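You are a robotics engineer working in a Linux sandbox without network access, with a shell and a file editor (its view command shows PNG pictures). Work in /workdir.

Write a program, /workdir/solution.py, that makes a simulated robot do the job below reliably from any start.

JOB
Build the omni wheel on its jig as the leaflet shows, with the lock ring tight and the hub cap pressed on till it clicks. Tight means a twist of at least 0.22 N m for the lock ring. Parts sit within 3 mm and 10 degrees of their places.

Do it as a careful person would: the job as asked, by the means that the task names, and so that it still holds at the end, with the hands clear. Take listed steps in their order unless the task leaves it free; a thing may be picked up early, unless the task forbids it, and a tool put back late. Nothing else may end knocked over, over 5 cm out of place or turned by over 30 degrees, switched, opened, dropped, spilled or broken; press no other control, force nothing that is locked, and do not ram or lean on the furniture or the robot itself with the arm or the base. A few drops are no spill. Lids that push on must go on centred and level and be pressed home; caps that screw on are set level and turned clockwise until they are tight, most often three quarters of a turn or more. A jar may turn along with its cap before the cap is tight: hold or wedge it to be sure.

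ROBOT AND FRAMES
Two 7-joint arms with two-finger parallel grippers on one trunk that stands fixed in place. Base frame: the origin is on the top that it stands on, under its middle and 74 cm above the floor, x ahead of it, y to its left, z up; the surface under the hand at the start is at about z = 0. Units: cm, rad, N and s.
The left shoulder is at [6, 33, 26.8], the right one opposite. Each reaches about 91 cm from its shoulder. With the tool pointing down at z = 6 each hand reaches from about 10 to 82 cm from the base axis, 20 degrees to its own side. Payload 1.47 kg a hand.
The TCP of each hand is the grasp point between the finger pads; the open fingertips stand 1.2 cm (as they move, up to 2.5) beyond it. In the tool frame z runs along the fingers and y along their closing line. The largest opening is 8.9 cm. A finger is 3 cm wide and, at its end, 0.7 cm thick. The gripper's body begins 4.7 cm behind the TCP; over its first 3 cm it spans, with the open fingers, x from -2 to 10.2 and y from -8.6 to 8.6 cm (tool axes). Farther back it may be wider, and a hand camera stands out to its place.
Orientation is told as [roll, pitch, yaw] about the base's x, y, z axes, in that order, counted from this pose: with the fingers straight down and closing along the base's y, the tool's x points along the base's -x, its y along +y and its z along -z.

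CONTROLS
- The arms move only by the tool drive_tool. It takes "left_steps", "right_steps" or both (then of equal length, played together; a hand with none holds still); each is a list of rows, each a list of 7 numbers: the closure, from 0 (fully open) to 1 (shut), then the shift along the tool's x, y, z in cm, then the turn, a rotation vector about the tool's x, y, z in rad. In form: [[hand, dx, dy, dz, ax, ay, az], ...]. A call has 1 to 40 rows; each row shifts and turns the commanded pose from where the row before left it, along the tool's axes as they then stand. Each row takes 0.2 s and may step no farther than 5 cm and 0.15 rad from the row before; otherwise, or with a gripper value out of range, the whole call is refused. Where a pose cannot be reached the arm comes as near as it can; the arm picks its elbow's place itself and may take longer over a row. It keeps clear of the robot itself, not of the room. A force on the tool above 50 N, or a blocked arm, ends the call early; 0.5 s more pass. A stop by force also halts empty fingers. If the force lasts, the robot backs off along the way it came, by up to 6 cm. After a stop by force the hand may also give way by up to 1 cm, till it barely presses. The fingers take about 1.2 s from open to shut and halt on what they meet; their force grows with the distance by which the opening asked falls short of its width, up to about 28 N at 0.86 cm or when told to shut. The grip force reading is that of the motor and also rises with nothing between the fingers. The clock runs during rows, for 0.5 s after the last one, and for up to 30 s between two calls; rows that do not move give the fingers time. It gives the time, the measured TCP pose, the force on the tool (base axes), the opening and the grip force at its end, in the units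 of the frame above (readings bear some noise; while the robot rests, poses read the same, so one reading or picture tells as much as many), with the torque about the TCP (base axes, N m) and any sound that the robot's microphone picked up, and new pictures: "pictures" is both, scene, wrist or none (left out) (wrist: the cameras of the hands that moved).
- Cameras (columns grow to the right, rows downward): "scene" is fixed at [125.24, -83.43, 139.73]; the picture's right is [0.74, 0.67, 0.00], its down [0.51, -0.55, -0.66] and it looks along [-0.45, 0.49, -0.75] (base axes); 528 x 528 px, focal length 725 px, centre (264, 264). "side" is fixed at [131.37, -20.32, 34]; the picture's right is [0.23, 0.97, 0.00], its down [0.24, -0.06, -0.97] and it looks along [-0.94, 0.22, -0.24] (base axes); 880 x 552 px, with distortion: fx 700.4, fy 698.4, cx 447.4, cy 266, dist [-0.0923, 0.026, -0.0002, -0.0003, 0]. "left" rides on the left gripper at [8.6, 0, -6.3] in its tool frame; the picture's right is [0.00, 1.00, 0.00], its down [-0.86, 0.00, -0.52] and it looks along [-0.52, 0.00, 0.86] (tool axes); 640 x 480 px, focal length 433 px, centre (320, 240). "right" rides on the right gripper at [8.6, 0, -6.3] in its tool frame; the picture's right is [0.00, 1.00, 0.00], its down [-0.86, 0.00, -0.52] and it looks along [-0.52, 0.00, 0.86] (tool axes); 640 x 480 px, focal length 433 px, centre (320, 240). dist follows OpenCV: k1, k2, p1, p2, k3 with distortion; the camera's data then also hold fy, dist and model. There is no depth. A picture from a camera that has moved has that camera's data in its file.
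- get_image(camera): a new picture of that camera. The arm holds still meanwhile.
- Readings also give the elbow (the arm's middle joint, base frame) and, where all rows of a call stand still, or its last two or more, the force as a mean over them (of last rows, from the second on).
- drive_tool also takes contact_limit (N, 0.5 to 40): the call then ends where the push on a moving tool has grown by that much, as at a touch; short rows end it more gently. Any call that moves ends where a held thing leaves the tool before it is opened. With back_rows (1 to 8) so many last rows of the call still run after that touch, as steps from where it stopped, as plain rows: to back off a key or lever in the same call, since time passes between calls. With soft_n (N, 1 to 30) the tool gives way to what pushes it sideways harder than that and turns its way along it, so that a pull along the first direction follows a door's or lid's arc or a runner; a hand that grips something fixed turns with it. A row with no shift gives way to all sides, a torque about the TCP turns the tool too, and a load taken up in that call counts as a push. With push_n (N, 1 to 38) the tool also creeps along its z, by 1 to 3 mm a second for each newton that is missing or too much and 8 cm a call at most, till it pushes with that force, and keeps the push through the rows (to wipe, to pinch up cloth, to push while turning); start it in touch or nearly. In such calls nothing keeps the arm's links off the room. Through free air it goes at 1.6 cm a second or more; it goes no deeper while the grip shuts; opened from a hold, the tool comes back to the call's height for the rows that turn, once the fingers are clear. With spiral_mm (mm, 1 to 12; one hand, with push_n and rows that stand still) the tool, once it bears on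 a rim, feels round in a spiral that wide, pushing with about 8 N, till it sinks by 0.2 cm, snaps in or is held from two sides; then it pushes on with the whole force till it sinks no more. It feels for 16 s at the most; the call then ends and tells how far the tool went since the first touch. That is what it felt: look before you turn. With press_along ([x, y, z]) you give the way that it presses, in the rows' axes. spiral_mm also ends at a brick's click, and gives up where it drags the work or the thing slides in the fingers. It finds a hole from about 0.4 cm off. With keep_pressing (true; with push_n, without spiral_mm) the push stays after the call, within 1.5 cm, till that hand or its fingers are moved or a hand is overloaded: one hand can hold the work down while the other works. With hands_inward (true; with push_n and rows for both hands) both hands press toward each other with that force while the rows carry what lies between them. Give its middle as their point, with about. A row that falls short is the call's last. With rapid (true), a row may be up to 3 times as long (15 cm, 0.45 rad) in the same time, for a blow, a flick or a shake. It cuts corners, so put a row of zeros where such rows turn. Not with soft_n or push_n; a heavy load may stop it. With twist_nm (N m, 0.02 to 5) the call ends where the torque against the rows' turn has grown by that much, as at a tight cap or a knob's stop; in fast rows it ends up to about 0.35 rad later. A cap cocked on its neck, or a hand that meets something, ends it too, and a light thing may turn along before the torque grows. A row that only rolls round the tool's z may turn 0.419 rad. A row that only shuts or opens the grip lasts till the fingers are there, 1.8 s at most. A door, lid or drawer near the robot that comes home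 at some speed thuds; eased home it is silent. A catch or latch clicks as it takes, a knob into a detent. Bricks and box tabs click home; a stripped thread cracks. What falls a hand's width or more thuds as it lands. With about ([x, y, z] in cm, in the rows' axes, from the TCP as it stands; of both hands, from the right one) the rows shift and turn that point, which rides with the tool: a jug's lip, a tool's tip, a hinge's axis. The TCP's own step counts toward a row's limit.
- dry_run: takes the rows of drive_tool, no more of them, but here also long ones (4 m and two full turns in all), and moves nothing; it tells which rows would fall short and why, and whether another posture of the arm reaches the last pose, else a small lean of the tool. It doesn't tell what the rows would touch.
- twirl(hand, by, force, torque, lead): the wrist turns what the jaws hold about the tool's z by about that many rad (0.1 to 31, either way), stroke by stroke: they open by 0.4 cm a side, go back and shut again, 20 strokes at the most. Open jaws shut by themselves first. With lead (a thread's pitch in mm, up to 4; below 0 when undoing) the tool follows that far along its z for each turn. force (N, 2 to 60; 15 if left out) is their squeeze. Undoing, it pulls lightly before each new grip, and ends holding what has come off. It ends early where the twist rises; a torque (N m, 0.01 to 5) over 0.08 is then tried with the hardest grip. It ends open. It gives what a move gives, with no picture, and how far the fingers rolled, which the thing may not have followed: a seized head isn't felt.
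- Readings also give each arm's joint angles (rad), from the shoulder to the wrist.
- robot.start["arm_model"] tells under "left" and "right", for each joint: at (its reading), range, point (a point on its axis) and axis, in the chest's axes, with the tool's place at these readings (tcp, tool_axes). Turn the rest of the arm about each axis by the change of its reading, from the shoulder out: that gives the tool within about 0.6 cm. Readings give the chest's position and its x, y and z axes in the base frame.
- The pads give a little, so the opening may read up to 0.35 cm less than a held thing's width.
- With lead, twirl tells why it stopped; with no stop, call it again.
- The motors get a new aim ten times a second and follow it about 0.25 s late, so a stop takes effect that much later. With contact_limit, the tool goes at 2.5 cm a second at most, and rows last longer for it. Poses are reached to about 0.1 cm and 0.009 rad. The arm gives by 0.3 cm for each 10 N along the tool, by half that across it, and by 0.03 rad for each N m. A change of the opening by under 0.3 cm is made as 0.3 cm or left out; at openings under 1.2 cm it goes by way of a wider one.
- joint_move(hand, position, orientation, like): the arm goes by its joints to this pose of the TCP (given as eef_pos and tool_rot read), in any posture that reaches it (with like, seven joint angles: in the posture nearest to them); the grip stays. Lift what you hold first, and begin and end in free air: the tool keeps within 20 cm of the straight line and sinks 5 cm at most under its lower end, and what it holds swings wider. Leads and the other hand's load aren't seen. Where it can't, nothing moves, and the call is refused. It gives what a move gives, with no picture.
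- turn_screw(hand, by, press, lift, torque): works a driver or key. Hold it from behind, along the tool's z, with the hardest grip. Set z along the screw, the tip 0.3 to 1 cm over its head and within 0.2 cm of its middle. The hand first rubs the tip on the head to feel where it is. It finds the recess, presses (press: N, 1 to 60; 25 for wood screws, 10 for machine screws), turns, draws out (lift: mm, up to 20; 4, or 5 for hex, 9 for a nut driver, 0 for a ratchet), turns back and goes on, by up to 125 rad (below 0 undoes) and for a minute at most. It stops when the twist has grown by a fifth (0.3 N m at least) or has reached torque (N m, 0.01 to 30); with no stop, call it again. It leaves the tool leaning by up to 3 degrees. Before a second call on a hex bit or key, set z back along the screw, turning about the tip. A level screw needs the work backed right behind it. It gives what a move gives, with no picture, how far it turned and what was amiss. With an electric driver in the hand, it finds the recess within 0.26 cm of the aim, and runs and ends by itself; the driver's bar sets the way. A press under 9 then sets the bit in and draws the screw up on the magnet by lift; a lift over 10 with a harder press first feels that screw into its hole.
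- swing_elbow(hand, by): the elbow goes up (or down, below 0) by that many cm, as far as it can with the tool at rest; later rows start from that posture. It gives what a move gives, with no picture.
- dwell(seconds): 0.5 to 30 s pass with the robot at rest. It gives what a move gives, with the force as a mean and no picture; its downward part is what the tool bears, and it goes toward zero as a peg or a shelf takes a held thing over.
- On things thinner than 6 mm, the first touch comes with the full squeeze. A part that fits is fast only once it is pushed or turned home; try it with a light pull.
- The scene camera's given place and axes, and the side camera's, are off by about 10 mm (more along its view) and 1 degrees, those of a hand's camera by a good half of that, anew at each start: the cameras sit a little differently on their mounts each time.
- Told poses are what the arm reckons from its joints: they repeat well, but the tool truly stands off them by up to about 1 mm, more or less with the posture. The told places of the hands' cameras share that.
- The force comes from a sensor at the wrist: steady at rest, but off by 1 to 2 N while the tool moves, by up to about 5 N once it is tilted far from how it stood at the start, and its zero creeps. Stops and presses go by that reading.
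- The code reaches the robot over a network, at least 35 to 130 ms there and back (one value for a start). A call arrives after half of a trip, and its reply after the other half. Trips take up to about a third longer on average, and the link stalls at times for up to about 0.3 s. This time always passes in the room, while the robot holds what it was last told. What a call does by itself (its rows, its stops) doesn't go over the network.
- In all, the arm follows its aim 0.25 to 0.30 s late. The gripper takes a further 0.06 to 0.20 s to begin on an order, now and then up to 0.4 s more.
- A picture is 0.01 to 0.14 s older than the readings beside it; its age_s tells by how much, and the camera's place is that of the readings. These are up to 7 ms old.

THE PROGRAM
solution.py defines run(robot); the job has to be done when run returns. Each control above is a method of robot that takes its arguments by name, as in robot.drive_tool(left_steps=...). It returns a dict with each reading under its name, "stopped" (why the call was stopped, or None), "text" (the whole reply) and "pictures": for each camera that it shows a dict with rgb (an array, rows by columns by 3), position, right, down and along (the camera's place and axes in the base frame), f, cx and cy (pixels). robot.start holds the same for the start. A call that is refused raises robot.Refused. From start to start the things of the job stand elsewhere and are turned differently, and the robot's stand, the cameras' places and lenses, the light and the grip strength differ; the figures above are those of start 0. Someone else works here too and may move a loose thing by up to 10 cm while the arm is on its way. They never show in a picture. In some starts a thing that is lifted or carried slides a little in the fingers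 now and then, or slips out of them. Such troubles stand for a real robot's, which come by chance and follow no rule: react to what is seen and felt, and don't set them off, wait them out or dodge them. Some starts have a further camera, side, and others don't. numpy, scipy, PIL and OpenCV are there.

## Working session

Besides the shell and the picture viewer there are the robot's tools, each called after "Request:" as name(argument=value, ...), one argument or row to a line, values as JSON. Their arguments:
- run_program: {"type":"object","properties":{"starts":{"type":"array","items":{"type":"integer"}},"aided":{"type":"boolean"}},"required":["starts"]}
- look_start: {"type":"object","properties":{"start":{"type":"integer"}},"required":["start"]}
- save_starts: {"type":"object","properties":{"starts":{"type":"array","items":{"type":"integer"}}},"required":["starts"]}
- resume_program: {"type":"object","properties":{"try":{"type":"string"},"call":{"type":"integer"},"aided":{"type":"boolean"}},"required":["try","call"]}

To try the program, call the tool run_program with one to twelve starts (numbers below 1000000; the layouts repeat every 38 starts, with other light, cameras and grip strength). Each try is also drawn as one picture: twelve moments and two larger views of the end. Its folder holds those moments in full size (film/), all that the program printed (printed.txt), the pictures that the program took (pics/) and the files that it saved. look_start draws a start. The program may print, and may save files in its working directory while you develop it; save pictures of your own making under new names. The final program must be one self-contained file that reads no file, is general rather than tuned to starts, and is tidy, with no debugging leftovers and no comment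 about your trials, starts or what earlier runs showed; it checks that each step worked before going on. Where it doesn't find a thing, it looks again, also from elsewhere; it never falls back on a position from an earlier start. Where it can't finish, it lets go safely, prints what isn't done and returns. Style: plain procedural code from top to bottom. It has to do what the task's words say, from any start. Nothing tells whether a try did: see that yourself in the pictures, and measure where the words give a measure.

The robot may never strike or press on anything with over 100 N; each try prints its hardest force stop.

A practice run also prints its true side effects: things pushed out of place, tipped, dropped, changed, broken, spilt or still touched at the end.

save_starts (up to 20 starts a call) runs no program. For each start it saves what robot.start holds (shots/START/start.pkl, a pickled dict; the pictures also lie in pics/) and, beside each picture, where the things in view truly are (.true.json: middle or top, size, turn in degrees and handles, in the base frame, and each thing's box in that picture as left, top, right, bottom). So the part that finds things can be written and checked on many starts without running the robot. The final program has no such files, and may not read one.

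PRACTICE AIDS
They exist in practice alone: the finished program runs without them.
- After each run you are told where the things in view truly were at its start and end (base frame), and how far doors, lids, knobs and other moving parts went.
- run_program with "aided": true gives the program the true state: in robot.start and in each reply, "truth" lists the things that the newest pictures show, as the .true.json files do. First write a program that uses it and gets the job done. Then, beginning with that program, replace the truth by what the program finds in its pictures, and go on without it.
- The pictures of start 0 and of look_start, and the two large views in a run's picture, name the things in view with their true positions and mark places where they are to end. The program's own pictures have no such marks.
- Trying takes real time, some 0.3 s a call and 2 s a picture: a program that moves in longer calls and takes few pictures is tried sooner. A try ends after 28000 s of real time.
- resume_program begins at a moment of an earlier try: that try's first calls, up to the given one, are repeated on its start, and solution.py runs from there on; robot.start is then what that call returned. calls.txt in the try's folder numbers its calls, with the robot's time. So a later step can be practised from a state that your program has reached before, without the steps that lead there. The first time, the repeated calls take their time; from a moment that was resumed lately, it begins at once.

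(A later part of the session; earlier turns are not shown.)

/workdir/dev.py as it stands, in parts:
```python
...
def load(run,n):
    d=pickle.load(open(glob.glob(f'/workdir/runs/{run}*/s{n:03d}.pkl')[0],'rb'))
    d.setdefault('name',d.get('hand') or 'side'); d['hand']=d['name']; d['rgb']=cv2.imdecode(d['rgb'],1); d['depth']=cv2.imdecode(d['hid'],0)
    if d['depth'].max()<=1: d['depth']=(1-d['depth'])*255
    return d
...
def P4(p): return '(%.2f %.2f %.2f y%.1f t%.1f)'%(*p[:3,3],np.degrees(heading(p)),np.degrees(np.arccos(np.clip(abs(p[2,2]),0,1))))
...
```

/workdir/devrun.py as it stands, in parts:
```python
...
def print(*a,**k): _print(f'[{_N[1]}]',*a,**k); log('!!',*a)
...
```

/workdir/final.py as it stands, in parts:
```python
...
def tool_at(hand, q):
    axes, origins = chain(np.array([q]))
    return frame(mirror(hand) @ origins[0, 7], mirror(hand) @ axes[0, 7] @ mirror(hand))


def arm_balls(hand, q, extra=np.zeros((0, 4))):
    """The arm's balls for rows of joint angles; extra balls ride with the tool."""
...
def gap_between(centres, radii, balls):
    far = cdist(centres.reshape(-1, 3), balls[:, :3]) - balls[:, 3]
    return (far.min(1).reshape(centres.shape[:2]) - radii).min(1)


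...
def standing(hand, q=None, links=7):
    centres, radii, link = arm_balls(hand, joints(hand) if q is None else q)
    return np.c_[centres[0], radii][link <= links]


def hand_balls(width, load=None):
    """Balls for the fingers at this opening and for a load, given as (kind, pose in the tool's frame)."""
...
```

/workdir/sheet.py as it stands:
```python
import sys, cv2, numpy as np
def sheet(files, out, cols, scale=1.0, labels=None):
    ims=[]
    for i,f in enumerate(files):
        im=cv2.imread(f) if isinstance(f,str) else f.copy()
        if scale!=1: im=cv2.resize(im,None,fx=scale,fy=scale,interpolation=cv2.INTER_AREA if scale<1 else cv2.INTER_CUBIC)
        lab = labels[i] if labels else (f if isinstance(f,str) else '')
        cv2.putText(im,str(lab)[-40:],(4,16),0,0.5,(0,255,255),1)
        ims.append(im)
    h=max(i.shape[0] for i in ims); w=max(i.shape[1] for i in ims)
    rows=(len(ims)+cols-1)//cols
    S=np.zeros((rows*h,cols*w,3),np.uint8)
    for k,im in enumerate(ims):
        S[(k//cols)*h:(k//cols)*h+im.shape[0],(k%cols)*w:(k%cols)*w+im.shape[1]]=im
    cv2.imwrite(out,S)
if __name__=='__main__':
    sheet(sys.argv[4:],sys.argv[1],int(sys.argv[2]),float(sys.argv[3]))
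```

Request:
run_program(
  starts=[32,33,34,35,36,37,0,1,2,3,5,6],
  aided=true,
)

```text
start 32: the program ran to its end; ended at 99 s after 46 calls; force stops 0; side effects: none; picture: runs/021_start32/film.png
truly, at the start (base frame, cm): wheel hub middle [40.9, -23.5, 2.8], turned 86.0 degrees; grooved plate middle [27.7, -6.0, 0.5], turned 162.0 degrees; cover plate middle [48.2, -1.8, 0.7], turned 53.0 degrees; roller middle [24.5, -45.5, 2.4], turned 176.0 degrees; roller middle [23.8, -53.5, 2.4], turned -4.0 degrees; roller middle [29.5, -45.9, 2.4], turned 176.0 degrees; roller middle [28.8, -53.8, 2.4], turned -4.0 degrees; roller middle [34.5, -46.3, 2.4], turned 176.0 degrees; roller middle [33.9, -54.2, 2.4], turned 176.0 degrees; lock ring middle [42.2, -42.9, 0.6], turned -105.0 degrees; hub cap middle [29.5, -69.3, 0.8], turned -170.0 degrees; wheel leaflet middle [60.8, -37.2, 13.3], turned -89.0 degrees
truly, at the end (base frame, cm): wheel hub middle [40.9, -23.5, 2.8], turned 86.0 degrees; grooved plate middle [27.7, -6.0, 0.5], turned 162.0 degrees; cover plate middle [48.2, -1.8, 0.7], turned 53.0 degrees; roller middle [24.5, -45.5, 2.4], turned 176.0 degrees; roller middle [23.8, -53.5, 2.4], turned -4.0 degrees; roller middle [29.5, -45.9, 2.4], turned 176.0 degrees; roller middle [28.8, -53.8, 2.4], turned -4.0 degrees; roller middle [34.5, -46.3, 2.4], turned 176.0 degrees; roller middle [33.9, -54.2, 2.4], turned 176.0 degrees; lock ring middle [42.2, -42.9, 0.6], turned -105.0 degrees; hub cap middle [29.5, -69.3, 0.8], turned -170.0 degrees; wheel leaflet middle [60.8, -37.2, 13.3], turned -89.0 degrees; roller board middle [29.2, -49.9, 0.7], turned -94.0 degrees
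[35] hub no hand reaches it
[35] hub no hand reaches it
[44] hub it has been moved
Traceback (most recent call last):
  File "solution.py", line 39, in run
    hand,_=take(kind,guess,lambda:0)
           ~~~~^^^^^^^^^^^^^^^^^^^^^
  File "/workdir/snap/1798171504/g_job.py", line 96, in take
    hand, hold, tilt, postures, _ = plan_grip(kind, guess, dice)
                                    ~~~~~~~~~^^^^^^^^^^^^^^^^^^^
  File "<string>", line 45, in g
  File "/workdir/snap/1798171504/g_job.py", line 85, in plan_grip
    onward = way_to_seat(hand, kind, hold)[0] if abs(tilt) <= DIRECT[kind] and not mounted else np.inf
             ~~~~~~~~~~~^^^^^^^^^^^^^^^^^^
  File "/workdir/snap/1798171504/g_job.py", line 63, in way_to_seat
    return way_down(hand, kind, hold, seats(kind), top, obstacles("built"))
                                      ~~~~~^^^^^^
  File "/workdir/snap/1798171504/g_job.py", line 38, in seats
    base = BUILT[under][1]
           ~~~~~^^^^^^^
KeyError: 'hub'

start 33: the program ran to its end; ended at 840 s after 456 calls; force stops 0; side effects: none; picture: runs/021_start33/film.png
truly, at the start (base frame, cm): wheel hub middle [15.0, 8.8, 2.8], turned 9.0 degrees; grooved plate middle [-4.3, 15.8, 0.5], turned 52.0 degrees; cover plate middle [19.2, 26.2, 0.7], turned -153.0 degrees; roller middle [46.5, -17.3, 2.4], turned -148.0 degrees; roller middle [50.6, -24.2, 2.4], turned 32.0 degrees; roller middle [50.7, -14.7, 2.4], turned -148.0 degrees; roller middle [54.9, -21.5, 2.4], turned 32.0 degrees; roller middle [55.0, -12.1, 2.4], turned -148.0 degrees; roller middle [59.2, -18.9, 2.4], turned -148.0 degrees; lock ring middle [42.5, 7.1, 0.6], turned 163.0 degrees; hub cap middle [19.7, -24.8, 0.8], turned -158.0 degrees; roller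 board middle [52.8, -18.1, 0.7], turned -58.0 degrees; wheel leaflet middle [55.3, 18.3, 13.3], turned -45.0 degrees
truly, at the end (base frame, cm): wheel hub middle [29.3, 1.0, 5.3], turned 12.0 degrees; grooved plate middle [29.4, 1.0, 4.1], turned 12.0 degrees; cover plate middle [29.4, 1.0, 5.3], turned -109.0 degrees; roller middle [26.0, 4.9, 4.3], turned 132.0 degrees; roller middle [31.0, 5.9, 4.3], turned 72.0 degrees; roller middle [34.5, 2.0, 4.3], turned -168.0 degrees; roller middle [24.3, 0.0, 4.3], turned -169.0 degrees; roller middle [27.7, -3.9, 4.3], turned 71.0 degrees; roller middle [32.8, -2.9, 4.3], turned 131.0 degrees; lock ring middle [29.3, 1.0, 6.5], turned 149.0 degrees; hub cap middle [19.7, -24.8, 0.8], turned -158.0 degrees
[443] hub cap no free way for the left arm
[455] hub cap no free way for the left arm
[456] hub cap no free way for the left arm

start 34: the program ran to its end; ended at 578 s after 378 calls; force stops 0; side effects: none; picture: runs/021_start34/film.png
truly, at the start (base frame, cm): wheel hub middle [42.2, -30.2, 2.8], turned -128.0 degrees; grooved plate middle [22.0, 11.5, 0.5], turned -73.0 degrees; cover plate middle [52.0, 15.4, 0.7], turned 161.0 degrees; roller middle [18.1, -43.4, 2.4], turned -146.0 degrees; roller middle [22.4, -50.1, 2.4], turned 34.0 degrees; roller middle [22.2, -40.6, 2.4], turned -146.0 degrees; roller middle [26.6, -47.4, 2.4], turned 34.0 degrees; roller middle [26.4, -37.9, 2.4], turned -146.0 degrees; roller middle [30.8, -44.5, 2.4], turned -146.0 degrees; lock ring middle [22.2, -6.1, 0.6], turned -84.0 degrees; hub cap middle [43.6, -44.4, 0.8], turned -98.0 degrees; wheel leaflet middle [64.8, -18.7, 13.3], turned -90.0 degrees
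truly, at the end (base frame, cm): wheel hub middle [36.5, -15.0, 5.3], turned -150.0 degrees; grooved plate middle [36.4, -15.0, 4.2], turned -90.0 degrees; cover plate middle [40.6, -27.1, 1.3], turned -7.0 degrees; roller middle [31.9, -17.6, 4.3], turned 29.0 degrees; roller middle [40.9, -17.6, 4.3], turned 150.0 degrees; roller middle [32.0, -12.4, 4.3], turned 150.0 degrees; roller middle [36.5, -9.8, 4.3], turned 90.0 degrees; roller middle [36.4, -20.2, 4.3], turned 90.0 degrees; roller middle [41.0, -12.4, 4.3], turned 30.0 degrees; lock ring middle [22.2, -6.1, 0.6], turned -84.0 degrees; hub cap middle [43.6, -44.4, 0.8], turned -98.0 degrees; roller board middle [24.5, -43.9, 0.7], turned -56.0 degrees; wheel leaflet middle [64.8, -18.7, 13.3], turned -90.0 degrees
[79] grooved plate: no free way for the left arm
Traceback (most recent call last):
  File "solution.py", line 39, in run
    hand,_=take(kind,guess,lambda:0)
           ~~~~^^^^^^^^^^^^^^^^^^^^^
  File "/workdir/snap/1798171504/g_job.py", line 96, in take
    hand, hold, tilt, postures, _ = plan_grip(kind, guess, dice)
                                    ~~~~~~~~~^^^^^^^^^^^^^^^^^^^
  File "<string>", line 45, in g
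  File "/workdir/snap/1798171504/g_job.py", line 85, in plan_grip
    onward = way_to_seat(hand, kind, hold)[0] if abs(tilt) <= DIRECT[kind] and not mounted else np.inf
             ~~~~~~~~~~~^^^^^^^^^^^^^^^^^^
  File "/workdir/snap/1798171504/g_job.py", line 63, in way_to_seat
    return way_down(hand, kind, hold, seats(kind), top, obstacles("built"))
                                      ~~~~~^^^^^^
  File "/workdir/snap/1798171504/g_job.py", line 38, in seats
    base = BUILT[under][1]
           ~~~~~^^^^^^^
KeyError: 'cover plate'

start 35: the program ran to its end; ended at 305 s after 104 calls; force stops 0; side effects: none; picture: runs/021_start35/film.png
truly, at the start (base frame, cm): wheel hub middle [25.8, -13.4, 2.8], turned -164.0 degrees; grooved plate middle [-4.7, 14.7, 0.5], turned -140.0 degrees; cover plate middle [18.0, 24.6, 0.7], turned -72.0 degrees; roller middle [39.6, -17.7, 2.4], turned -138.0 degrees; roller middle [44.9, -23.8, 2.4], turned 42.0 degrees; roller middle [43.4, -14.4, 2.4], turned -138.0 degrees; roller middle [48.6, -20.4, 2.4], turned 42.0 degrees; roller middle [47.1, -11.1, 2.4], turned -138.0 degrees; roller middle [52.4, -17.0, 2.4], turned -138.0 degrees; lock ring middle [16.1, -20.0, 0.6], turned 71.0 degrees; hub cap middle [45.7, 0.5, 0.8], turned 104.0 degrees; wheel leaflet middle [54.4, 16.1, 13.3], turned -40.0 degrees; roller board middle [46.0, -17.4, 0.7], turned -48.0 degrees
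truly, at the end (base frame, cm): wheel hub middle [25.8, 4.6, 5.3], turned -164.0 degrees; grooved plate middle [-4.7, 14.7, 0.5], turned -140.0 degrees; cover plate middle [18.0, 24.6, 0.7], turned -72.0 degrees; roller middle [39.6, -17.7, 2.4], turned -138.0 degrees; roller middle [44.9, -23.8, 2.4], turned 42.0 degrees; roller middle [43.4, -14.4, 2.4], turned -138.0 degrees; roller middle [48.6, -20.4, 2.4], turned 42.0 degrees; roller middle [47.1, -11.1, 2.4], turned -138.0 degrees; roller middle [52.4, -17.0, 2.4], turned -138.0 degrees; lock ring middle [16.1, -20.0, 0.6], turned 71.0 degrees; hub cap middle [45.7, 0.5, 0.8], turned 104.0 degrees
[93] grooved plate joint_move was refused: it found no way there; nothing moved
[94] grooved plate joint_move was refused: it found no way there; nothing moved
[102] grooved plate it is not where it seemed to be
Traceback (most recent call last):
  File "solution.py", line 39, in run
    hand,_=take(kind,guess,lambda:0)
           ~~~~^^^^^^^^^^^^^^^^^^^^^
  File "/workdir/snap/1798171504/g_job.py", line 96, in take
    hand, hold, tilt, postures, _ = plan_grip(kind, guess, dice)
                                    ~~~~~~~~~^^^^^^^^^^^^^^^^^^^
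  File "<string>", line 45, in g
  File "/workdir/snap/1798171504/g_job.py", line 85, in plan_grip
    onward = way_to_seat(hand, kind, hold)[0] if abs(tilt) <= DIRECT[kind] and not mounted else np.inf
             ~~~~~~~~~~~^^^^^^^^^^^^^^^^^^
  File "/workdir/snap/1798171504/g_job.py", line 63, in way_to_seat
    return way_down(hand, kind, hold, seats(kind), top, obstacles("built"))
                                      ~~~~~^^^^^^
  File "/workdir/snap/1798171504/g_job.py", line 38, in seats
    base = BUILT[under][1]
           ~~~~~^^^^^^^
KeyError: 'grooved plate'

start 36: the program ran to its end; ended at 853 s after 462 calls; force stops 0; side effects: none; picture: runs/021_start36/film.png
truly, at the start (base frame, cm): wheel hub middle [29.1, 10.0, 2.8], turned -170.0 degrees; grooved plate middle [25.7, 42.5, 0.5], turned 10.0 degrees; cover plate middle [49.5, 30.4, 0.7], turned 74.0 degrees; roller middle [29.7, -9.2, 2.4], turned 169.0 degrees; roller middle [28.0, -17.0, 2.4], turned -11.0 degrees; roller middle [34.6, -10.2, 2.4], turned 169.0 degrees; roller middle [32.9, -18.0, 2.4], turned -11.0 degrees; roller middle [39.5, -11.2, 2.4], turned 169.0 degrees; roller middle [37.9, -19.0, 2.4], turned 169.0 degrees; lock ring middle [33.2, 26.0, 0.6], turned -127.0 degrees; hub cap middle [53.3, 0.2, 0.8], turned -63.0 degrees; wheel leaflet middle [69.8, 16.9, 13.3], turned -92.0 degrees; roller board middle [33.8, -14.1, 0.7], turned -101.0 degrees
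truly, at the end (base frame, cm): wheel hub middle [41.5, 15.0, 5.3], turned -154.0 degrees; grooved plate middle [41.5, 15.0, 4.2], turned -31.0 degrees; cover plate middle [41.5, 15.0, 5.3], turned 29.0 degrees; roller middle [46.0, 12.3, 4.3], turned -31.0 degrees; roller middle [37.0, 17.7, 4.3], turned -31.0 degrees; roller middle [41.4, 9.7, 4.3], turned -91.0 degrees; roller middle [41.6, 20.3, 4.3], turned -91.0 degrees; roller middle [36.9, 12.5, 4.3], turned 29.0 degrees; roller middle [46.1, 17.5, 4.3], turned 29.0 degrees; lock ring middle [41.5, 15.0, 6.5], turned 119.0 degrees; hub cap middle [39.0, 17.8, 6.0], turned 29.0 degrees; wheel leaflet middle [69.8, 16.9, 13.3], turned -92.0 degrees; roller board middle [34.0, -14.1, 0.7], turned -101.0 degrees
[426] hub cap it is not where it seemed to be

start 37: the program ran to its end; ended at 399 s after 270 calls; force stops 0; side effects: none; picture: runs/021_start37/film.png
truly, at the start (base frame, cm): wheel hub middle [48.4, -18.6, 2.8], turned 144.0 degrees; grooved plate middle [26.9, 11.4, 0.5], turned -65.0 degrees; cover plate middle [53.3, 13.2, 0.7], turned 13.0 degrees; roller middle [37.7, -35.9, 2.4], turned 150.0 degrees; roller middle [33.6, -42.8, 2.4], turned -30.0 degrees; roller middle [42.0, -38.5, 2.4], turned 150.0 degrees; roller middle [37.9, -45.3, 2.4], turned -30.0 degrees; roller middle [46.3, -41.0, 2.4], turned 150.0 degrees; roller middle [42.3, -47.9, 2.4], turned 150.0 degrees; lock ring middle [21.3, -20.0, 0.6], turned -98.0 degrees; hub cap middle [25.9, -12.3, 0.8], turned -133.0 degrees; roller board middle [40.0, -41.9, 0.7], turned -120.0 degrees; wheel leaflet middle [65.4, -28.2, 13.3], turned -93.0 degrees
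truly, at the end (base frame, cm): wheel hub middle [36.5, -20.0, 5.3], turned 151.0 degrees; grooved plate middle [44.8, -16.4, 1.1], turned -90.0 degrees; cover plate middle [53.3, 13.2, 0.7], turned 13.0 degrees; roller middle [37.7, -35.9, 2.4], turned 150.0 degrees; roller middle [33.6, -42.8, 2.4], turned -30.0 degrees; roller middle [42.0, -38.5, 2.4], turned 150.0 degrees; roller middle [37.9, -45.3, 2.4], turned -30.0 degrees; roller middle [46.3, -41.0, 2.4], turned 150.0 degrees; roller middle [42.3, -47.9, 2.4], turned 150.0 degrees; lock ring middle [21.3, -20.0, 0.6], turned -98.0 degrees; hub cap middle [25.9, -12.3, 0.8], turned -133.0 degrees; roller board middle [40.0, -41.9, 0.7], turned -120.0 degrees
[90] grooved plate: it slipped out of the fingers
[100] grooved plate: it isn't home
[100] grooved plate: no hand reaches it
[106] grooved plate: it is not where it seemed to be
[111] grooved plate: it is not where it seemed to be
[115] grooved plate: it is not where it seemed to be
Traceback (most recent call last):
  File "solution.py", line 34, in run
    for _ in range(PARTS[kind]): mount(kind)
                                 ~~~~~^^^^^^
  File "<string>", line 45, in g
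  File "/workdir/snap/1798171504/g_job.py", line 409, in mount
    raise Trouble(f"the {kind} could not be put on")
<run_path>.Trouble: the grooved plate could not be put on

start 0: the program ran to its end; ended at 376 s after 252 calls; force stops 0; side effects: none; picture: runs/021_start0/film.png
truly, at the start (base frame, cm): wheel hub middle [41.3, -13.4, 2.8], turned 65.0 degrees; grooved plate middle [24.0, -11.8, 0.5], turned -27.0 degrees; cover plate middle [18.3, 11.4, 0.7], turned -5.0 degrees; roller middle [66.2, 2.9, 2.4], turned -87.0 degrees; roller middle [74.2, 3.2, 2.4], turned 93.0 degrees; roller middle [65.9, 7.9, 2.4], turned -87.0 degrees; roller middle [73.9, 8.2, 2.4], turned 93.0 degrees; roller middle [65.7, 12.9, 2.4], turned -87.0 degrees; roller middle [73.7, 13.3, 2.4], turned -87.0 degrees; lock ring middle [32.8, 3.6, 0.6], turned 109.0 degrees; hub cap middle [71.5, -20.3, 0.8], turned -43.0 degrees; wheel leaflet middle [59.8, 34.2, 13.3], turned 0.0 degrees; roller board middle [69.9, 8.0, 0.7], turned 3.0 degrees
truly, at the end (base frame, cm): wheel hub middle [50.0, 6.5, 5.3], turned 59.0 degrees; grooved plate middle [36.8, 0.3, 1.2], turned -33.0 degrees; cover plate middle [18.3, 11.4, 0.7], turned -5.0 degrees; roller middle [66.2, 2.9, 2.4], turned -87.0 degrees; roller middle [74.2, 3.2, 2.4], turned 93.0 degrees; roller middle [65.9, 7.9, 2.4], turned -87.0 degrees; roller middle [73.9, 8.2, 2.4], turned 93.0 degrees; roller middle [65.7, 12.9, 2.4], turned -87.0 degrees; roller middle [73.7, 13.3, 2.4], turned -87.0 degrees; lock ring middle [32.8, 3.6, 0.6], turned 109.0 degrees; hub cap middle [71.5, -20.3, 0.8], turned -43.0 degrees; wheel leaflet middle [59.8, 34.2, 13.3], turned 0.0 degrees; roller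 board middle [69.9, 8.0, 0.7], turned 3.0 degrees
[84] grooved plate: it slipped out of the fingers
[94] grooved plate: it isn't home
[98] grooved plate: it is not where it seemed to be
[102] grooved plate: it is not where it seemed to be
[106] grooved plate: it is not where it seemed to be
[113] grooved plate: it is not where it seemed to be
[145] grooved plate: no free way for the left arm
Traceback (most recent call last):
  File "solution.py", line 34, in run
    for _ in range(PARTS[kind]): mount(kind)
                                 ~~~~~^^^^^^
  File "<string>", line 45, in g
  File "/workdir/snap/1798171504/g_job.py", line 409, in mount
    raise Trouble(f"the {kind} could not be put on")
<run_path>.Trouble: the grooved plate could not be put on

start 1: the program ran to its end; ended at 622 s after 373 calls; force stops 0; side effects: none; picture: runs/021_start1/film.png
truly, at the start (base frame, cm): wheel hub middle [31.8, 14.8, 2.8], turned -154.0 degrees; grooved plate middle [-9.3, 18.3, 0.5], turned -15.0 degrees; cover plate middle [18.6, 27.4, 0.7], turned 134.0 degrees; roller middle [33.3, -25.7, 2.4], turned -112.0 degrees; roller middle [40.7, -28.7, 2.4], turned 68.0 degrees; roller middle [35.1, -21.0, 2.4], turned -112.0 degrees; roller middle [42.5, -24.1, 2.4], turned 68.0 degrees; roller middle [37.0, -16.4, 2.4], turned -112.0 degrees; roller middle [44.4, -19.3, 2.4], turned -112.0 degrees; lock ring middle [49.2, -1.3, 0.6], turned 31.0 degrees; hub cap middle [11.5, 5.8, 0.8], turned -99.0 degrees; wheel leaflet middle [51.6, 21.3, 13.3], turned -44.0 degrees; roller board middle [38.8, -22.6, 0.7], turned -22.0 degrees
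truly, at the end (base frame, cm): wheel hub middle [25.8, 4.6, 5.3], turned -165.0 degrees; grooved plate middle [25.9, 4.6, 4.2], turned 135.0 degrees; cover plate middle [18.6, 27.4, 0.7], turned 134.0 degrees; roller middle [29.6, 0.9, 4.3], turned -45.0 degrees; roller middle [27.3, 9.6, 4.3], turned -104.0 degrees; roller middle [24.5, -0.4, 4.3], turned 75.0 degrees; roller middle [20.9, 3.3, 4.3], turned -165.0 degrees; roller middle [30.9, 6.0, 4.3], turned 15.0 degrees; roller middle [22.1, 8.3, 4.3], turned -45.0 degrees; lock ring middle [49.2, -1.3, 0.6], turned 31.0 degrees; hub cap middle [11.5, 5.8, 0.8], turned -99.0 degrees; wheel leaflet middle [51.6, 21.3, 13.3], turned -44.0 degrees
[42] hub: no hand reaches it
[42] hub: no hand reaches it
[42] hub: no hand reaches it
[350] cover plate joint_move was refused: it found no way there; nothing moved
[369] cover plate joint_move was refused: it found no way there; nothing moved
[370] cover plate joint_move was refused: it found no way there; nothing moved
Traceback (most recent call last):
  File "solution.py", line 39, in run
    hand,_=take(kind,guess,lambda:0)
           ~~~~^^^^^^^^^^^^^^^^^^^^^
  File "/workdir/snap/1798171504/g_job.py", line 96, in take
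    hand, hold, tilt, postures, _ = plan_grip(kind, guess, dice)
                                    ~~~~~~~~~^^^^^^^^^^^^^^^^^^^
  File "<string>", line 45, in g
  File "/workdir/snap/1798171504/g_job.py", line 85, in plan_grip
    onward = way_to_seat(hand, kind, hold)[0] if abs(tilt) <= DIRECT[kind] and not mounted else np.inf
             ~~~~~~~~~~~^^^^^^^^^^^^^^^^^^
  File "/workdir/snap/1798171504/g_job.py", line 63, in way_to_seat
    return way_down(hand, kind, hold, seats(kind), top, obstacles("built"))
                                      ~~~~~^^^^^^
  File "/workdir/snap/1798171504/g_job.py", line 38, in seats
    base = BUILT[under][1]
           ~~~~~^^^^^^^
KeyError: 'cover plate'

start 2: the program ran to its end; ended at 201 s after 124 calls; force stops 0; side effects: none; picture: runs/021_start2/film.png
truly, at the start (base frame, cm): wheel hub middle [37.5, -22.6, 2.8], turned -166.0 degrees; grooved plate middle [16.4, 8.9, 0.5], turned 93.0 degrees; cover plate middle [35.3, 16.6, 0.7], turned 51.0 degrees; roller middle [25.3, -40.9, 2.4], turned 169.0 degrees; roller middle [23.7, -48.7, 2.4], turned -11.0 degrees; roller middle [30.2, -41.9, 2.4], turned 169.0 degrees; roller middle [28.6, -49.7, 2.4], turned -11.0 degrees; roller middle [35.1, -42.8, 2.4], turned 169.0 degrees; roller middle [33.6, -50.7, 2.4], turned 169.0 degrees; lock ring middle [10.1, -23.8, 0.6], turned 73.0 degrees; hub cap middle [7.8, -8.4, 0.8], turned -58.0 degrees; wheel leaflet middle [55.6, -22.2, 13.3], turned -91.0 degrees; roller board middle [29.4, -45.8, 0.7], turned -101.0 degrees
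truly, at the end (base frame, cm): wheel hub middle [26.5, -20.0, 5.3], turned -150.0 degrees; grooved plate middle [30.8, -12.0, 1.3], turned 5.0 degrees; cover plate middle [35.3, 16.6, 0.7], turned 51.0 degrees; roller middle [25.3, -40.9, 2.4], turned 169.0 degrees; roller middle [23.7, -48.7, 2.4], turned -11.0 degrees; roller middle [30.2, -41.9, 2.4], turned 169.0 degrees; roller middle [28.6, -49.7, 2.4], turned -11.0 degrees; roller middle [35.1, -42.8, 2.4], turned 169.0 degrees; roller middle [33.6, -50.7, 2.4], turned 169.0 degrees; lock ring middle [10.1, -23.8, 0.6], turned 73.0 degrees; hub cap middle [7.8, -8.4, 0.8], turned -58.0 degrees; wheel leaflet middle [55.6, -22.2, 13.3], turned -91.0 degrees; roller board middle [29.4, -45.8, 0.7], turned -101.0 degrees
[82] grooved plate it has been moved
Traceback (most recent call last):
  File "solution.py", line 39, in run
    hand,_=take(kind,guess,lambda:0)
           ~~~~^^^^^^^^^^^^^^^^^^^^^
  File "/workdir/snap/1798171504/g_job.py", line 96, in take
    hand, hold, tilt, postures, _ = plan_grip(kind, guess, dice)
                                    ~~~~~~~~~^^^^^^^^^^^^^^^^^^^
  File "<string>", line 45, in g
  File "/workdir/snap/1798171504/g_job.py", line 85, in plan_grip
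    onward = way_to_seat(hand, kind, hold)[0] if abs(tilt) <= DIRECT[kind] and not mounted else np.inf
             ~~~~~~~~~~~^^^^^^^^^^^^^^^^^^
  File "/workdir/snap/1798171504/g_job.py", line 63, in way_to_seat
    return way_down(hand, kind, hold, seats(kind), top, obstacles("built"))
                                      ~~~~~^^^^^^
  File "/workdir/snap/1798171504/g_job.py", line 38, in seats
    base = BUILT[under][1]
           ~~~~~^^^^^^^
KeyError: 'grooved plate'

start 3: the program ran to its end; ended at 470 s after 290 calls; force stops 0; side effects: none; picture: runs/021_start3/film.png
truly, at the start (base frame, cm): wheel hub middle [52.2, 8.0, 2.8], turned -104.0 degrees; grooved plate middle [85.9, 13.8, 0.5], turned 125.0 degrees; cover plate middle [81.7, -8.1, 0.7], turned 17.0 degrees; roller middle [37.7, 13.3, 2.4], turned 93.0 degrees; roller middle [29.7, 13.0, 2.4], turned -87.0 degrees; roller middle [37.9, 8.3, 2.4], turned 93.0 degrees; roller middle [29.9, 8.0, 2.4], turned -87.0 degrees; roller middle [38.1, 3.3, 2.4], turned 93.0 degrees; roller middle [30.1, 3.0, 2.4], turned 93.0 degrees; lock ring middle [23.3, -9.7, 0.6], turned 40.0 degrees; hub cap middle [63.4, -12.7, 0.8], turned -66.0 degrees; wheel leaflet middle [42.0, -35.1, 13.3], turned 177.0 degrees; roller board middle [33.9, 8.2, 0.7], turned -177.0 degrees
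truly, at the end (base frame, cm): wheel hub middle [50.0, -6.5, 5.3], turned -120.0 degrees; grooved plate middle [50.7, -8.0, 6.8], turned 17.0 degrees; cover plate middle [81.7, -8.1, 0.7], turned 17.0 degrees; roller middle [37.7, 13.3, 2.4], turned 93.0 degrees; roller middle [29.7, 13.0, 2.4], turned -87.0 degrees; roller middle [37.9, 8.3, 2.4], turned 93.0 degrees; roller middle [29.9, 8.0, 2.4], turned -87.0 degrees; roller middle [38.1, 3.3, 2.4], turned 93.0 degrees; roller middle [30.1, 3.0, 2.4], turned 93.0 degrees; lock ring middle [23.3, -9.7, 0.6], turned 40.0 degrees; hub cap middle [63.4, -12.7, 0.8], turned -66.0 degrees; wheel leaflet middle [42.0, -35.1, 13.3], turned 177.0 degrees
[109] grooved plate: it slipped out of the fingers
[119] grooved plate: it isn't home
[119] grooved plate: no hand reaches it
[136] grooved plate: it is not where it seemed to be
[156] grooved plate: it is not where it seemed to be
[170] grooved plate: no free way for the right arm
[195] grooved plate: it is not where it seemed to be
[209] grooved plate: it is not where it seemed to be
Traceback (most recent call last):
  File "solution.py", line 34, in run
    for _ in range(PARTS[kind]): mount(kind)
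                                 ~~~~~^^^^^^
  File "<string>", line 45, in g
  File "/workdir/snap/1798171504/g_job.py", line 409, in mount
    raise Trouble(f"the {kind} could not be put on")
<run_path>.Trouble: the grooved plate could not be put on

start 5: the program ran to its end; ended at 189 s after 101 calls; force stops 0; side effects: none; picture: runs/021_start5/film.png
truly, at the start (base frame, cm): wheel hub middle [41.2, -18.1, 2.8], turned 141.0 degrees; grooved plate middle [70.7, 11.4, 0.5], turned 45.0 degrees; cover plate middle [78.4, -14.2, 0.7], turned -116.0 degrees; roller middle [33.9, -0.1, 2.4], turned 64.0 degrees; roller middle [26.8, 3.4, 2.4], turned -116.0 degrees; roller middle [31.8, -4.6, 2.4], turned 64.0 degrees; roller middle [24.6, -1.1, 2.4], turned -116.0 degrees; roller middle [29.6, -9.1, 2.4], turned 64.0 degrees; roller middle [22.4, -5.7, 2.4], turned 64.0 degrees; lock ring middle [25.1, -18.1, 0.6], turned -146.0 degrees; hub cap middle [54.0, 9.2, 0.8], turned 125.0 degrees; wheel leaflet middle [42.4, -33.9, 13.3], turned -180.0 degrees; roller board middle [28.2, -2.9, 0.7], turned 154.0 degrees
truly, at the end (base frame, cm): wheel hub middle [50.0, -6.5, 5.3], turned -179.0 degrees; grooved plate middle [60.2, -2.6, 1.2], turned -68.0 degrees; cover plate middle [78.4, -14.2, 0.7], turned -116.0 degrees; roller middle [33.9, -0.1, 2.4], turned 64.0 degrees; roller middle [26.8, 3.4, 2.4], turned -116.0 degrees; roller middle [31.8, -4.6, 2.4], turned 64.0 degrees; roller middle [24.6, -1.1, 2.4], turned -116.0 degrees; roller middle [29.6, -9.1, 2.4], turned 64.0 degrees; roller middle [22.4, -5.7, 2.4], turned 64.0 degrees; lock ring middle [25.1, -18.1, 0.6], turned -146.0 degrees; hub cap middle [54.0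, 9.2, 0.8], turned 125.0 degrees; roller board middle [28.2, -2.9, 0.7], turned 154.0 degrees; wheel leaflet middle [42.4, -33.9, 13.3], turned -180.0 degrees
Traceback (most recent call last):
  File "solution.py", line 39, in run
    hand,_=take(kind,guess,lambda:0)
           ~~~~^^^^^^^^^^^^^^^^^^^^^
  File "/workdir/snap/1798171504/g_job.py", line 96, in take
    hand, hold, tilt, postures, _ = plan_grip(kind, guess, dice)
                                    ~~~~~~~~~^^^^^^^^^^^^^^^^^^^
  File "<string>", line 45, in g
  File "/workdir/snap/1798171504/g_job.py", line 85, in plan_grip
    onward = way_to_seat(hand, kind, hold)[0] if abs(tilt) <= DIRECT[kind] and not mounted else np.inf
             ~~~~~~~~~~~^^^^^^^^^^^^^^^^^^
  File "/workdir/snap/1798171504/g_job.py", line 63, in way_to_seat
    return way_down(hand, kind, hold, seats(kind), top, obstacles("built"))
                                      ~~~~~^^^^^^
  File "/workdir/snap/1798171504/g_job.py", line 38, in seats
    base = BUILT[under][1]
           ~~~~~^^^^^^^
KeyError: 'grooved plate'

start 6: the program ran to its end; ended at 550 s after 380 calls; force stops 0; side effects: none; picture: runs/021_start6/film.png
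truly, at the start (base frame, cm): wheel hub middle [18.8, -10.2, 2.8], turned 81.0 degrees; grooved plate middle [10.3, 13.9, 0.5], turned 111.0 degrees; cover plate middle [32.0, 3.1, 0.7], turned -66.0 degrees; roller middle [15.6, -42.9, 2.4], turned -168.0 degrees; roller middle [17.2, -50.7, 2.4], turned 12.0 degrees; roller middle [20.5, -41.8, 2.4], turned -168.0 degrees; roller middle [22.1, -49.7, 2.4], turned 12.0 degrees; roller middle [25.4, -40.8, 2.4], turned -168.0 degrees; roller middle [27.0, -48.7, 2.4], turned -168.0 degrees; lock ring middle [28.6, -30.9, 0.6], turned -22.0 degrees; hub cap middle [16.8, -24.1, 0.8], turned -113.0 degrees; wheel leaflet middle [54.7, -16.1, 13.3], turned -89.0 degrees; roller board middle [21.3, -45.8, 0.7], turned -78.0 degrees
truly, at the end (base frame, cm): wheel hub middle [26.5, -15.0, 5.3], turned 90.0 degrees; grooved plate middle [26.5, -15.0, 4.2], turned 90.0 degrees; cover plate middle [22.3, -13.7, 6.3], turned 41.0 degrees; roller middle [21.9, -17.7, 4.3], turned 31.0 degrees; roller middle [21.9, -12.5, 4.3], turned 150.0 degrees; roller middle [26.5, -20.2, 4.3], turned -91.0 degrees; roller middle [30.9, -12.4, 4.3], turned 30.0 degrees; roller middle [30.9, -17.6, 4.3], turned -30.0 degrees; roller middle [26.4, -9.9, 4.3], turned 90.0 degrees; lock ring middle [28.6, -30.9, 0.6], turned -22.0 degrees; hub cap middle [16.8, -24.1, 0.8], turned -113.0 degrees; wheel leaflet middle [54.7, -16.1, 13.3], turned -89.0 degrees; roller board middle [21.4, -45.8, 0.7], turned -78.0 degrees
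[53] hub: it has been moved
[89] grooved plate: no hand reaches it
Traceback (most recent call last):
  File "solution.py", line 39, in run
    hand,_=take(kind,guess,lambda:0)
           ~~~~^^^^^^^^^^^^^^^^^^^^^
  File "/workdir/snap/1798171504/g_job.py", line 96, in take
    hand, hold, tilt, postures, _ = plan_grip(kind, guess, dice)
                                    ~~~~~~~~~^^^^^^^^^^^^^^^^^^^
  File "<string>", line 45, in g
  File "/workdir/snap/1798171504/g_job.py", line 85, in plan_grip
    onward = way_to_seat(hand, kind, hold)[0] if abs(tilt) <= DIRECT[kind] and not mounted else np.inf
             ~~~~~~~~~~~^^^^^^^^^^^^^^^^^^
  File "/workdir/snap/1798171504/g_job.py", line 63, in way_to_seat
    return way_down(hand, kind, hold, seats(kind), top, obstacles("built"))
                                      ~~~~~^^^^^^
  File "/workdir/snap/1798171504/g_job.py", line 38, in seats
    base = BUILT[under][1]
           ~~~~~^^^^^^^
KeyError: 'cover plate'
```

```bash
cd /workdir && grep -h "^\[.*\] refused" runs/02[01]*/log.txt | cut -c1-220; cat > /tmp/v3.py <<'E'
exec(open('/workdir/dev.py').read())
import re
def comps(h,Q,other,w,load):
    c,r,l=arm_balls(h,Q,hand_balls(w,load)); m=l>=2
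    NOW['reading']={OTHER[h]+'_joint angles':other}
    o=standing(OTHER[h]); 
    out=[gap_between(c[:,m],r[m],MAST_BALLS).min(),gap_between(c[:,m],r[m],o[ARM_LINK<=1]).min(),gap_between(c[:,m],r[m],o[ARM_LINK>=2]).min()]
    for outer,inner in ((l>=6,l<=3),(l==5,l<=1)):
        far=np.linalg.norm(c[:,outer,None]-c[:,None,inner],axis=3); out.append((far-r[outer,None]-r[inner]).min())
    return out+[(c[:,m,2]-r[m]).min()]
rows=[]
for f in sorted(glob.glob('runs/020*/jm.pkl')):
    for r in pickle.load(open(f,'rb')):
        Q=np.linspace(r['q0'],r['q1'],8)
        rows.append([r['ok'],*comps(r['hand'],Q,r['other'],r['w'],r['load'])])
        if not r['ok']: print(f,np.round(rows[-1][1:],1),np.round(comps(r['hand'],Q[-1:],r['other'],r['w'],r['load']),1))
for f in sorted(glob.glob('runs/021*/log.txt')):
    for l in open(f):
        if '] refused' in l:
            h=l.split()[4]; q0,q1,o=[np.array(x.split(),float) for x in re.findall(r'\[([^\]]*)\]',l)[1:]]
            Q=np.linspace(q0,q1,8); print(f,np.round(comps(h,Q,o,6,None),1),np.round(comps(h,Q[-1:],o,6,None),1),P4(tool_at(h,q0)),P4(tool_at(h,q1)))
rows=np.array(rows); ok=rows[rows[:,0]>0,1:]
print(len(ok)); print('mast, other base, other arm, self1, self2, floor'); print(np.sort(ok,0)[[0,1,2,3,5,8,12,20,40]].round(1))
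E
python3 /tmp/v3.py
```

```text
[79 t=172 r=368] refused right [ 1.83 -0.67 -0.72  1.9  -0.2   2.14 -2.02] [ 1.92 -0.92 -1.46  2.7  -0.41  1.79 -2.4 ] [ 0.23  0.2  -0.03  1.8   0.    1.14 -1.6 ]
[10 t=53 r=209] refused left [-0.06 -0.32 -0.14  1.45  0.07  2.01 -2.66] [-0.7  -0.57 -0.25  0.86  0.17  2.85 -2.72] [ 1.06  0.    0.2   2.28 -0.    0.87 -0.65]
[381 t=645 r=1028] refused right [ 1.48  0.19 -0.02  2.11  0.01  0.85 -1.32] [ 1.78  0.33 -0.14  1.95  0.06  0.87 -1.08] [-1.95  0.2  -0.05  1.8   0.02  1.15 -1.61]
[387 t=665 r=1049] refused left [ 1.07 -1.19 -0.05  2.63 -0.09  1.71 -1.78] [ 1.82 -1.38  0.02  2.78  0.02  1.74 -1.86] [ 0.22  0.2  -0.03  1.81  0.01  1.14 -1.61]
[19 t=76 r=253] refused left [ 0.22 -0.17 -0.08  1.26  0.07  2.05 -1.7 ] [-0.39 -0.57 -0.21  0.86  0.16  2.85 -1.91] [-0.94 -0.64  0.65  2.32  0.38  1.37  2.67]
[12 t=79 r=467] refused right [-2.32  0.2  -0.09  1.8   0.02  1.14  1.59] [-1.57  0.07 -0.07  1.66  0.01  1.41  1.59] [ 1.2   0.5   0.07  1.42 -0.03  1.23  0.23]
[25 t=111 r=495] refused left [ 1.4   0.41 -0.03  1.64 -0.13  1.04 -2.13] [ 1.44  0.67  0.01  1.13 -0.3   1.24 -1.9 ] [-2.32  0.2  -0.09  1.8   0.02  1.14  1.59]
[25 t=111 r=582] refused left [ 1.4   0.41 -0.03  1.64 -0.13  1.04 -2.13] [ 1.4   0.48 -0.01  1.45 -0.25  1.02 -2.23] [-2.32  0.2  -0.09  1.8   0.02  1.14  1.59]
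[25 t=111 r=655] refused left [ 1.4   0.41 -0.03  1.64 -0.13  1.04 -2.13] [ 1.41  0.34  0.08  1.84 -0.78  0.72 -1.71] [-2.32  0.2  -0.09  1.8   0.02  1.14  1.59]
[329 t=596 r=1099] refused left [ 1.02  0.6   0.15  1.22 -0.18  1.15  0.9 ] [ 1.35  1.04  0.14  0.73 -0.23  1.06  0.51] [ 1.36 -0.45  0.02  1.75  0.01  1.84 -1.61]
[350 t=589 r=806] refused right [ 1.31  0.52 -0.04  1.57  0.01  1.    0.15] [ 1.44  0.6  -0.1   1.53  0.07  1.02 -0.03] [ 1.3  -0.45  0.03  1.1   0.02  2.49  1.55]
[369 t=620 r=839] refused right [ 1.31  0.61  0.05  1.52 -0.03  1.04  0.25] [ 1.29  0.61  0.1   1.52 -0.07  1.02  0.11] [ 1.54 -0.45  0.02  1.1   0.02  2.49 -1.63]
[370 t=622 r=840] refused right [ 1.31  0.61  0.04  1.52 -0.03  1.04  0.25] [ 1.44  0.6  -0.1   1.53  0.07  1.02 -0.02] [ 1.54 -0.45  0.02  1.1   0.02  2.49 -1.63]
[93 t=287 r=1490] refused right [ 1.52  0.57  0.29  1.59  0.11  1.42 -2.6 ] [ 1.44  0.56  0.3   1.62  0.08  1.43 -2.65] [-2.15  0.2  -0.06  1.8   0.01  1.15 -1.61]
[94 t=289 r=1491] refused right [ 1.52  0.57  0.29  1.59  0.11  1.42 -2.6 ] [ 1.45  0.56  0.3   1.6   0.08  1.44 -2.65] [-2.15  0.2  -0.06  1.8   0.01  1.15 -1.61]
runs/020_start22/jm.pkl [18.6 41.4 27.8  0.7 15.6 10.9] [18.6 43.7 32.3  0.7 15.6 10.9]
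runs/020_start23/jm.pkl [16.1 45.   3.8  6.7 36.8 21.6] [16.1 45.   3.9  6.7 41.2 21.6]
runs/020_start23/jm.pkl [ 5.3  1.7  8.3 25.7 27.5  9.8] [ 5.3  1.7  8.3 25.8 30.1  9.8]
runs/020_start23/jm.pkl [12.1 36.  31.8  0.6 14.  21.6] [12.2 38.5 34.6  0.6 14.  21.6]
runs/020_start24/jm.pkl [17.9 45.3 33.1  5.5 38.7 21.6] [17.9 45.4 33.1  5.5 41.2 21.6]
runs/020_start26/jm.pkl [28.4 55.2  2.9 25.7 32.3 21.3] [29.4 55.2  2.9 25.7 34.3 21.6]
runs/020_start26/jm.pkl [11.2 -2.9 -2.  25.5 34.5 17.3] [11.2 -2.9 -1.7 25.5 39.5 21.6]
runs/020_start26/jm.pkl [14.6  0.8 -1.2 25.6 34.5 17.3] [14.6  0.8 -1.2 25.6 36.7 21.6]
runs/020_start26/jm.pkl [ 6.9 -1.7 -0.5 25.3 29.5 17.2] [ 6.9 -1.7 -0.5 25.3 29.5 18.1]
runs/020_start26/jm.pkl [ 9.   2.9  3.7 25.6 38.8 14.5] [ 9.   2.9  4.6 25.6 41.4 14.5]
runs/021_start1/log.txt [12.5  1.9 10.5 25.7 35.4  9.7] [12.5  1.9 10.5 25.8 35.9  9.7] (23.99 25.88 15.12 y64.2 t3.0) (18.68 27.15 11.81 y77.4 t0.3)
runs/021_start1/log.txt [14.2  1.4  9.4 25.7 35.9  9.2] [14.4  1.4  9.4 25.7 35.9  9.5] (19.41 26.65 11.36 y64.0 t1.6) (18.50 27.40 11.60 y74.4 t0.3)
runs/021_start1/log.txt [12.5  1.8  9.8 25.7 35.9  9.2] [12.5  1.8  9.8 25.8 35.9  9.7] (19.98 26.52 11.34 y63.5 t1.6) (18.68 27.15 11.81 y76.8 t0.3)
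runs/021_start35/log.txt [ 5.2  2.   4.2 25.8 34.4  9.2] [ 5.5  2.   4.2 25.8 34.4  9.2] (-8.45 14.90 12.12 y-110.2 t28.3) (-4.34 14.63 11.67 y-110.7 t28.9)
runs/021_start35/log.txt [ 5.2  2.4  4.  25.8 34.6  9.7] [ 5.8  2.4  4.  25.8 34.6  9.9] (-8.45 14.90 12.12 y-110.2 t28.3) (-4.79 15.03 12.29 y-110.0 t28.4)
1325
mast, other base, other arm, self1, self2, floor
[[1.2 1.8 2.6 0.6 1.4 7.4]
 [1.3 1.9 2.6 0.6 1.7 7.4]
 [1.5 1.9 3.4 1.9 3.1 8.3]
 [1.8 1.9 3.8 1.9 4.  8.3]
 [2.2 2.4 4.1 2.5 4.7 8.4]
 [2.7 2.5 5.3 3.1 5.6 8.5]
 [3.  2.8 5.5 3.3 6.6 8.6]
 [3.2 3.1 6.2 3.8 7.8 8.6]
 [5.  4.2 7.4 4.3 8.7 8.7]]
```

```bash
cd /workdir && grep -B4 "no free way" runs/021_start34/log.txt runs/020_start23/log.txt runs/019_start9/log.txt | cut -c1-210 | grep -v "seen_in_hand"; cat > /tmp/v2.py <<'E'
exec(open('/workdir/dev.py').read())
import time
J=pickle.load(open('runs/020_start23/jm.pkl','rb'))
for r in J:
    if 88<r['n']<99: print(r['n'],r['hand'],r['q0'],r['q1'],r['other'],r['load'] and r['load'][0])
E
python3 /tmp/v2.py
```

```text
runs/021_start34/log.txt-[76 t=155 r=267]   fit judge hub [16, 17, 18] (36.48 -14.95 2.42 y90.8 t0.1) 0.77   err -0.02 0.05 -0.08 yaw 1 
runs/021_start34/log.txt-[76 t=155 r=267] judge hub True [ 0.04 -0.   -0.08 -0.    0.    0.01]
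runs/021_start34/log.txt-[76 t=155 r=267] mount =========== hub done
runs/021_start34/log.txt-[76 t=155 r=271] plan_grip grooved plate (-16.95 3.06 0.00 y5.7 t0.0) left tilt -0.5 direct False q [ 2.55  0.25 -0.11  2.39 -0.59  0.82 -0.65]
runs/021_start34/log.txt:[79 t=163 r=302] !! grooved plate: no free way for the left arm
--
runs/020_start23/log.txt-[89 t=235 r=532]   fit take grooved plate [20] (-10.44 18.81 0.00 y45.5 t0.0) 0.87   err 0.06 -0.09 0.00 yaw 0 
runs/020_start23/log.txt-[94 t=241 r=539]   fit take grooved plate [21] (-10.39 18.83 0.00 y45.2 t0.0) 0.64   err 0.01 -0.07 0.00 yaw 0 
runs/020_start23/log.txt:[95 t=243 r=578] !! grooved plate: no free way for the left arm
--
runs/019_start9/log.txt-[91 t=188 r=270]   fit judge hub [20, 21, 22] (26.48 -14.91 2.44 y90.3 t0.2) 0.84   err -0.02 0.09 -0.06 yaw 0 
runs/019_start9/log.txt-[91 t=188 r=270] judge hub True [ 0.05 -0.01 -0.06  0.    0.    0.  ]
runs/019_start9/log.txt-[91 t=188 r=270] mount =========== hub done
runs/019_start9/log.txt-[91 t=188 r=271] plan_grip grooved plate (-27.49 22.96 0.00 y11.5 t0.0) left tilt 0.0 direct True q [ 0.98 -0.24  1.97  2.66  0.53  0.44  2.14]
runs/019_start9/log.txt:[92 t=191 r=310] !! grooved plate: no free way for the left arm
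97 left [-2.759 -1.553 -1.054  2.916 -1.061  1.665 -2.688] [-2.497 -1.504 -0.874  3.037 -1.211  1.659 -2.407] [-0.581 -0.098 -0.016  1.997  0.     1.246 -1.597] grooved plate
98 left [-2.499 -1.499 -0.871  3.039 -1.21   1.655 -2.41 ] [-1.738 -1.193 -0.582  2.901 -0.857  1.658 -2.441] [-0.581 -0.096 -0.016  1.995  0.     1.246 -1.597] grooved plate
```

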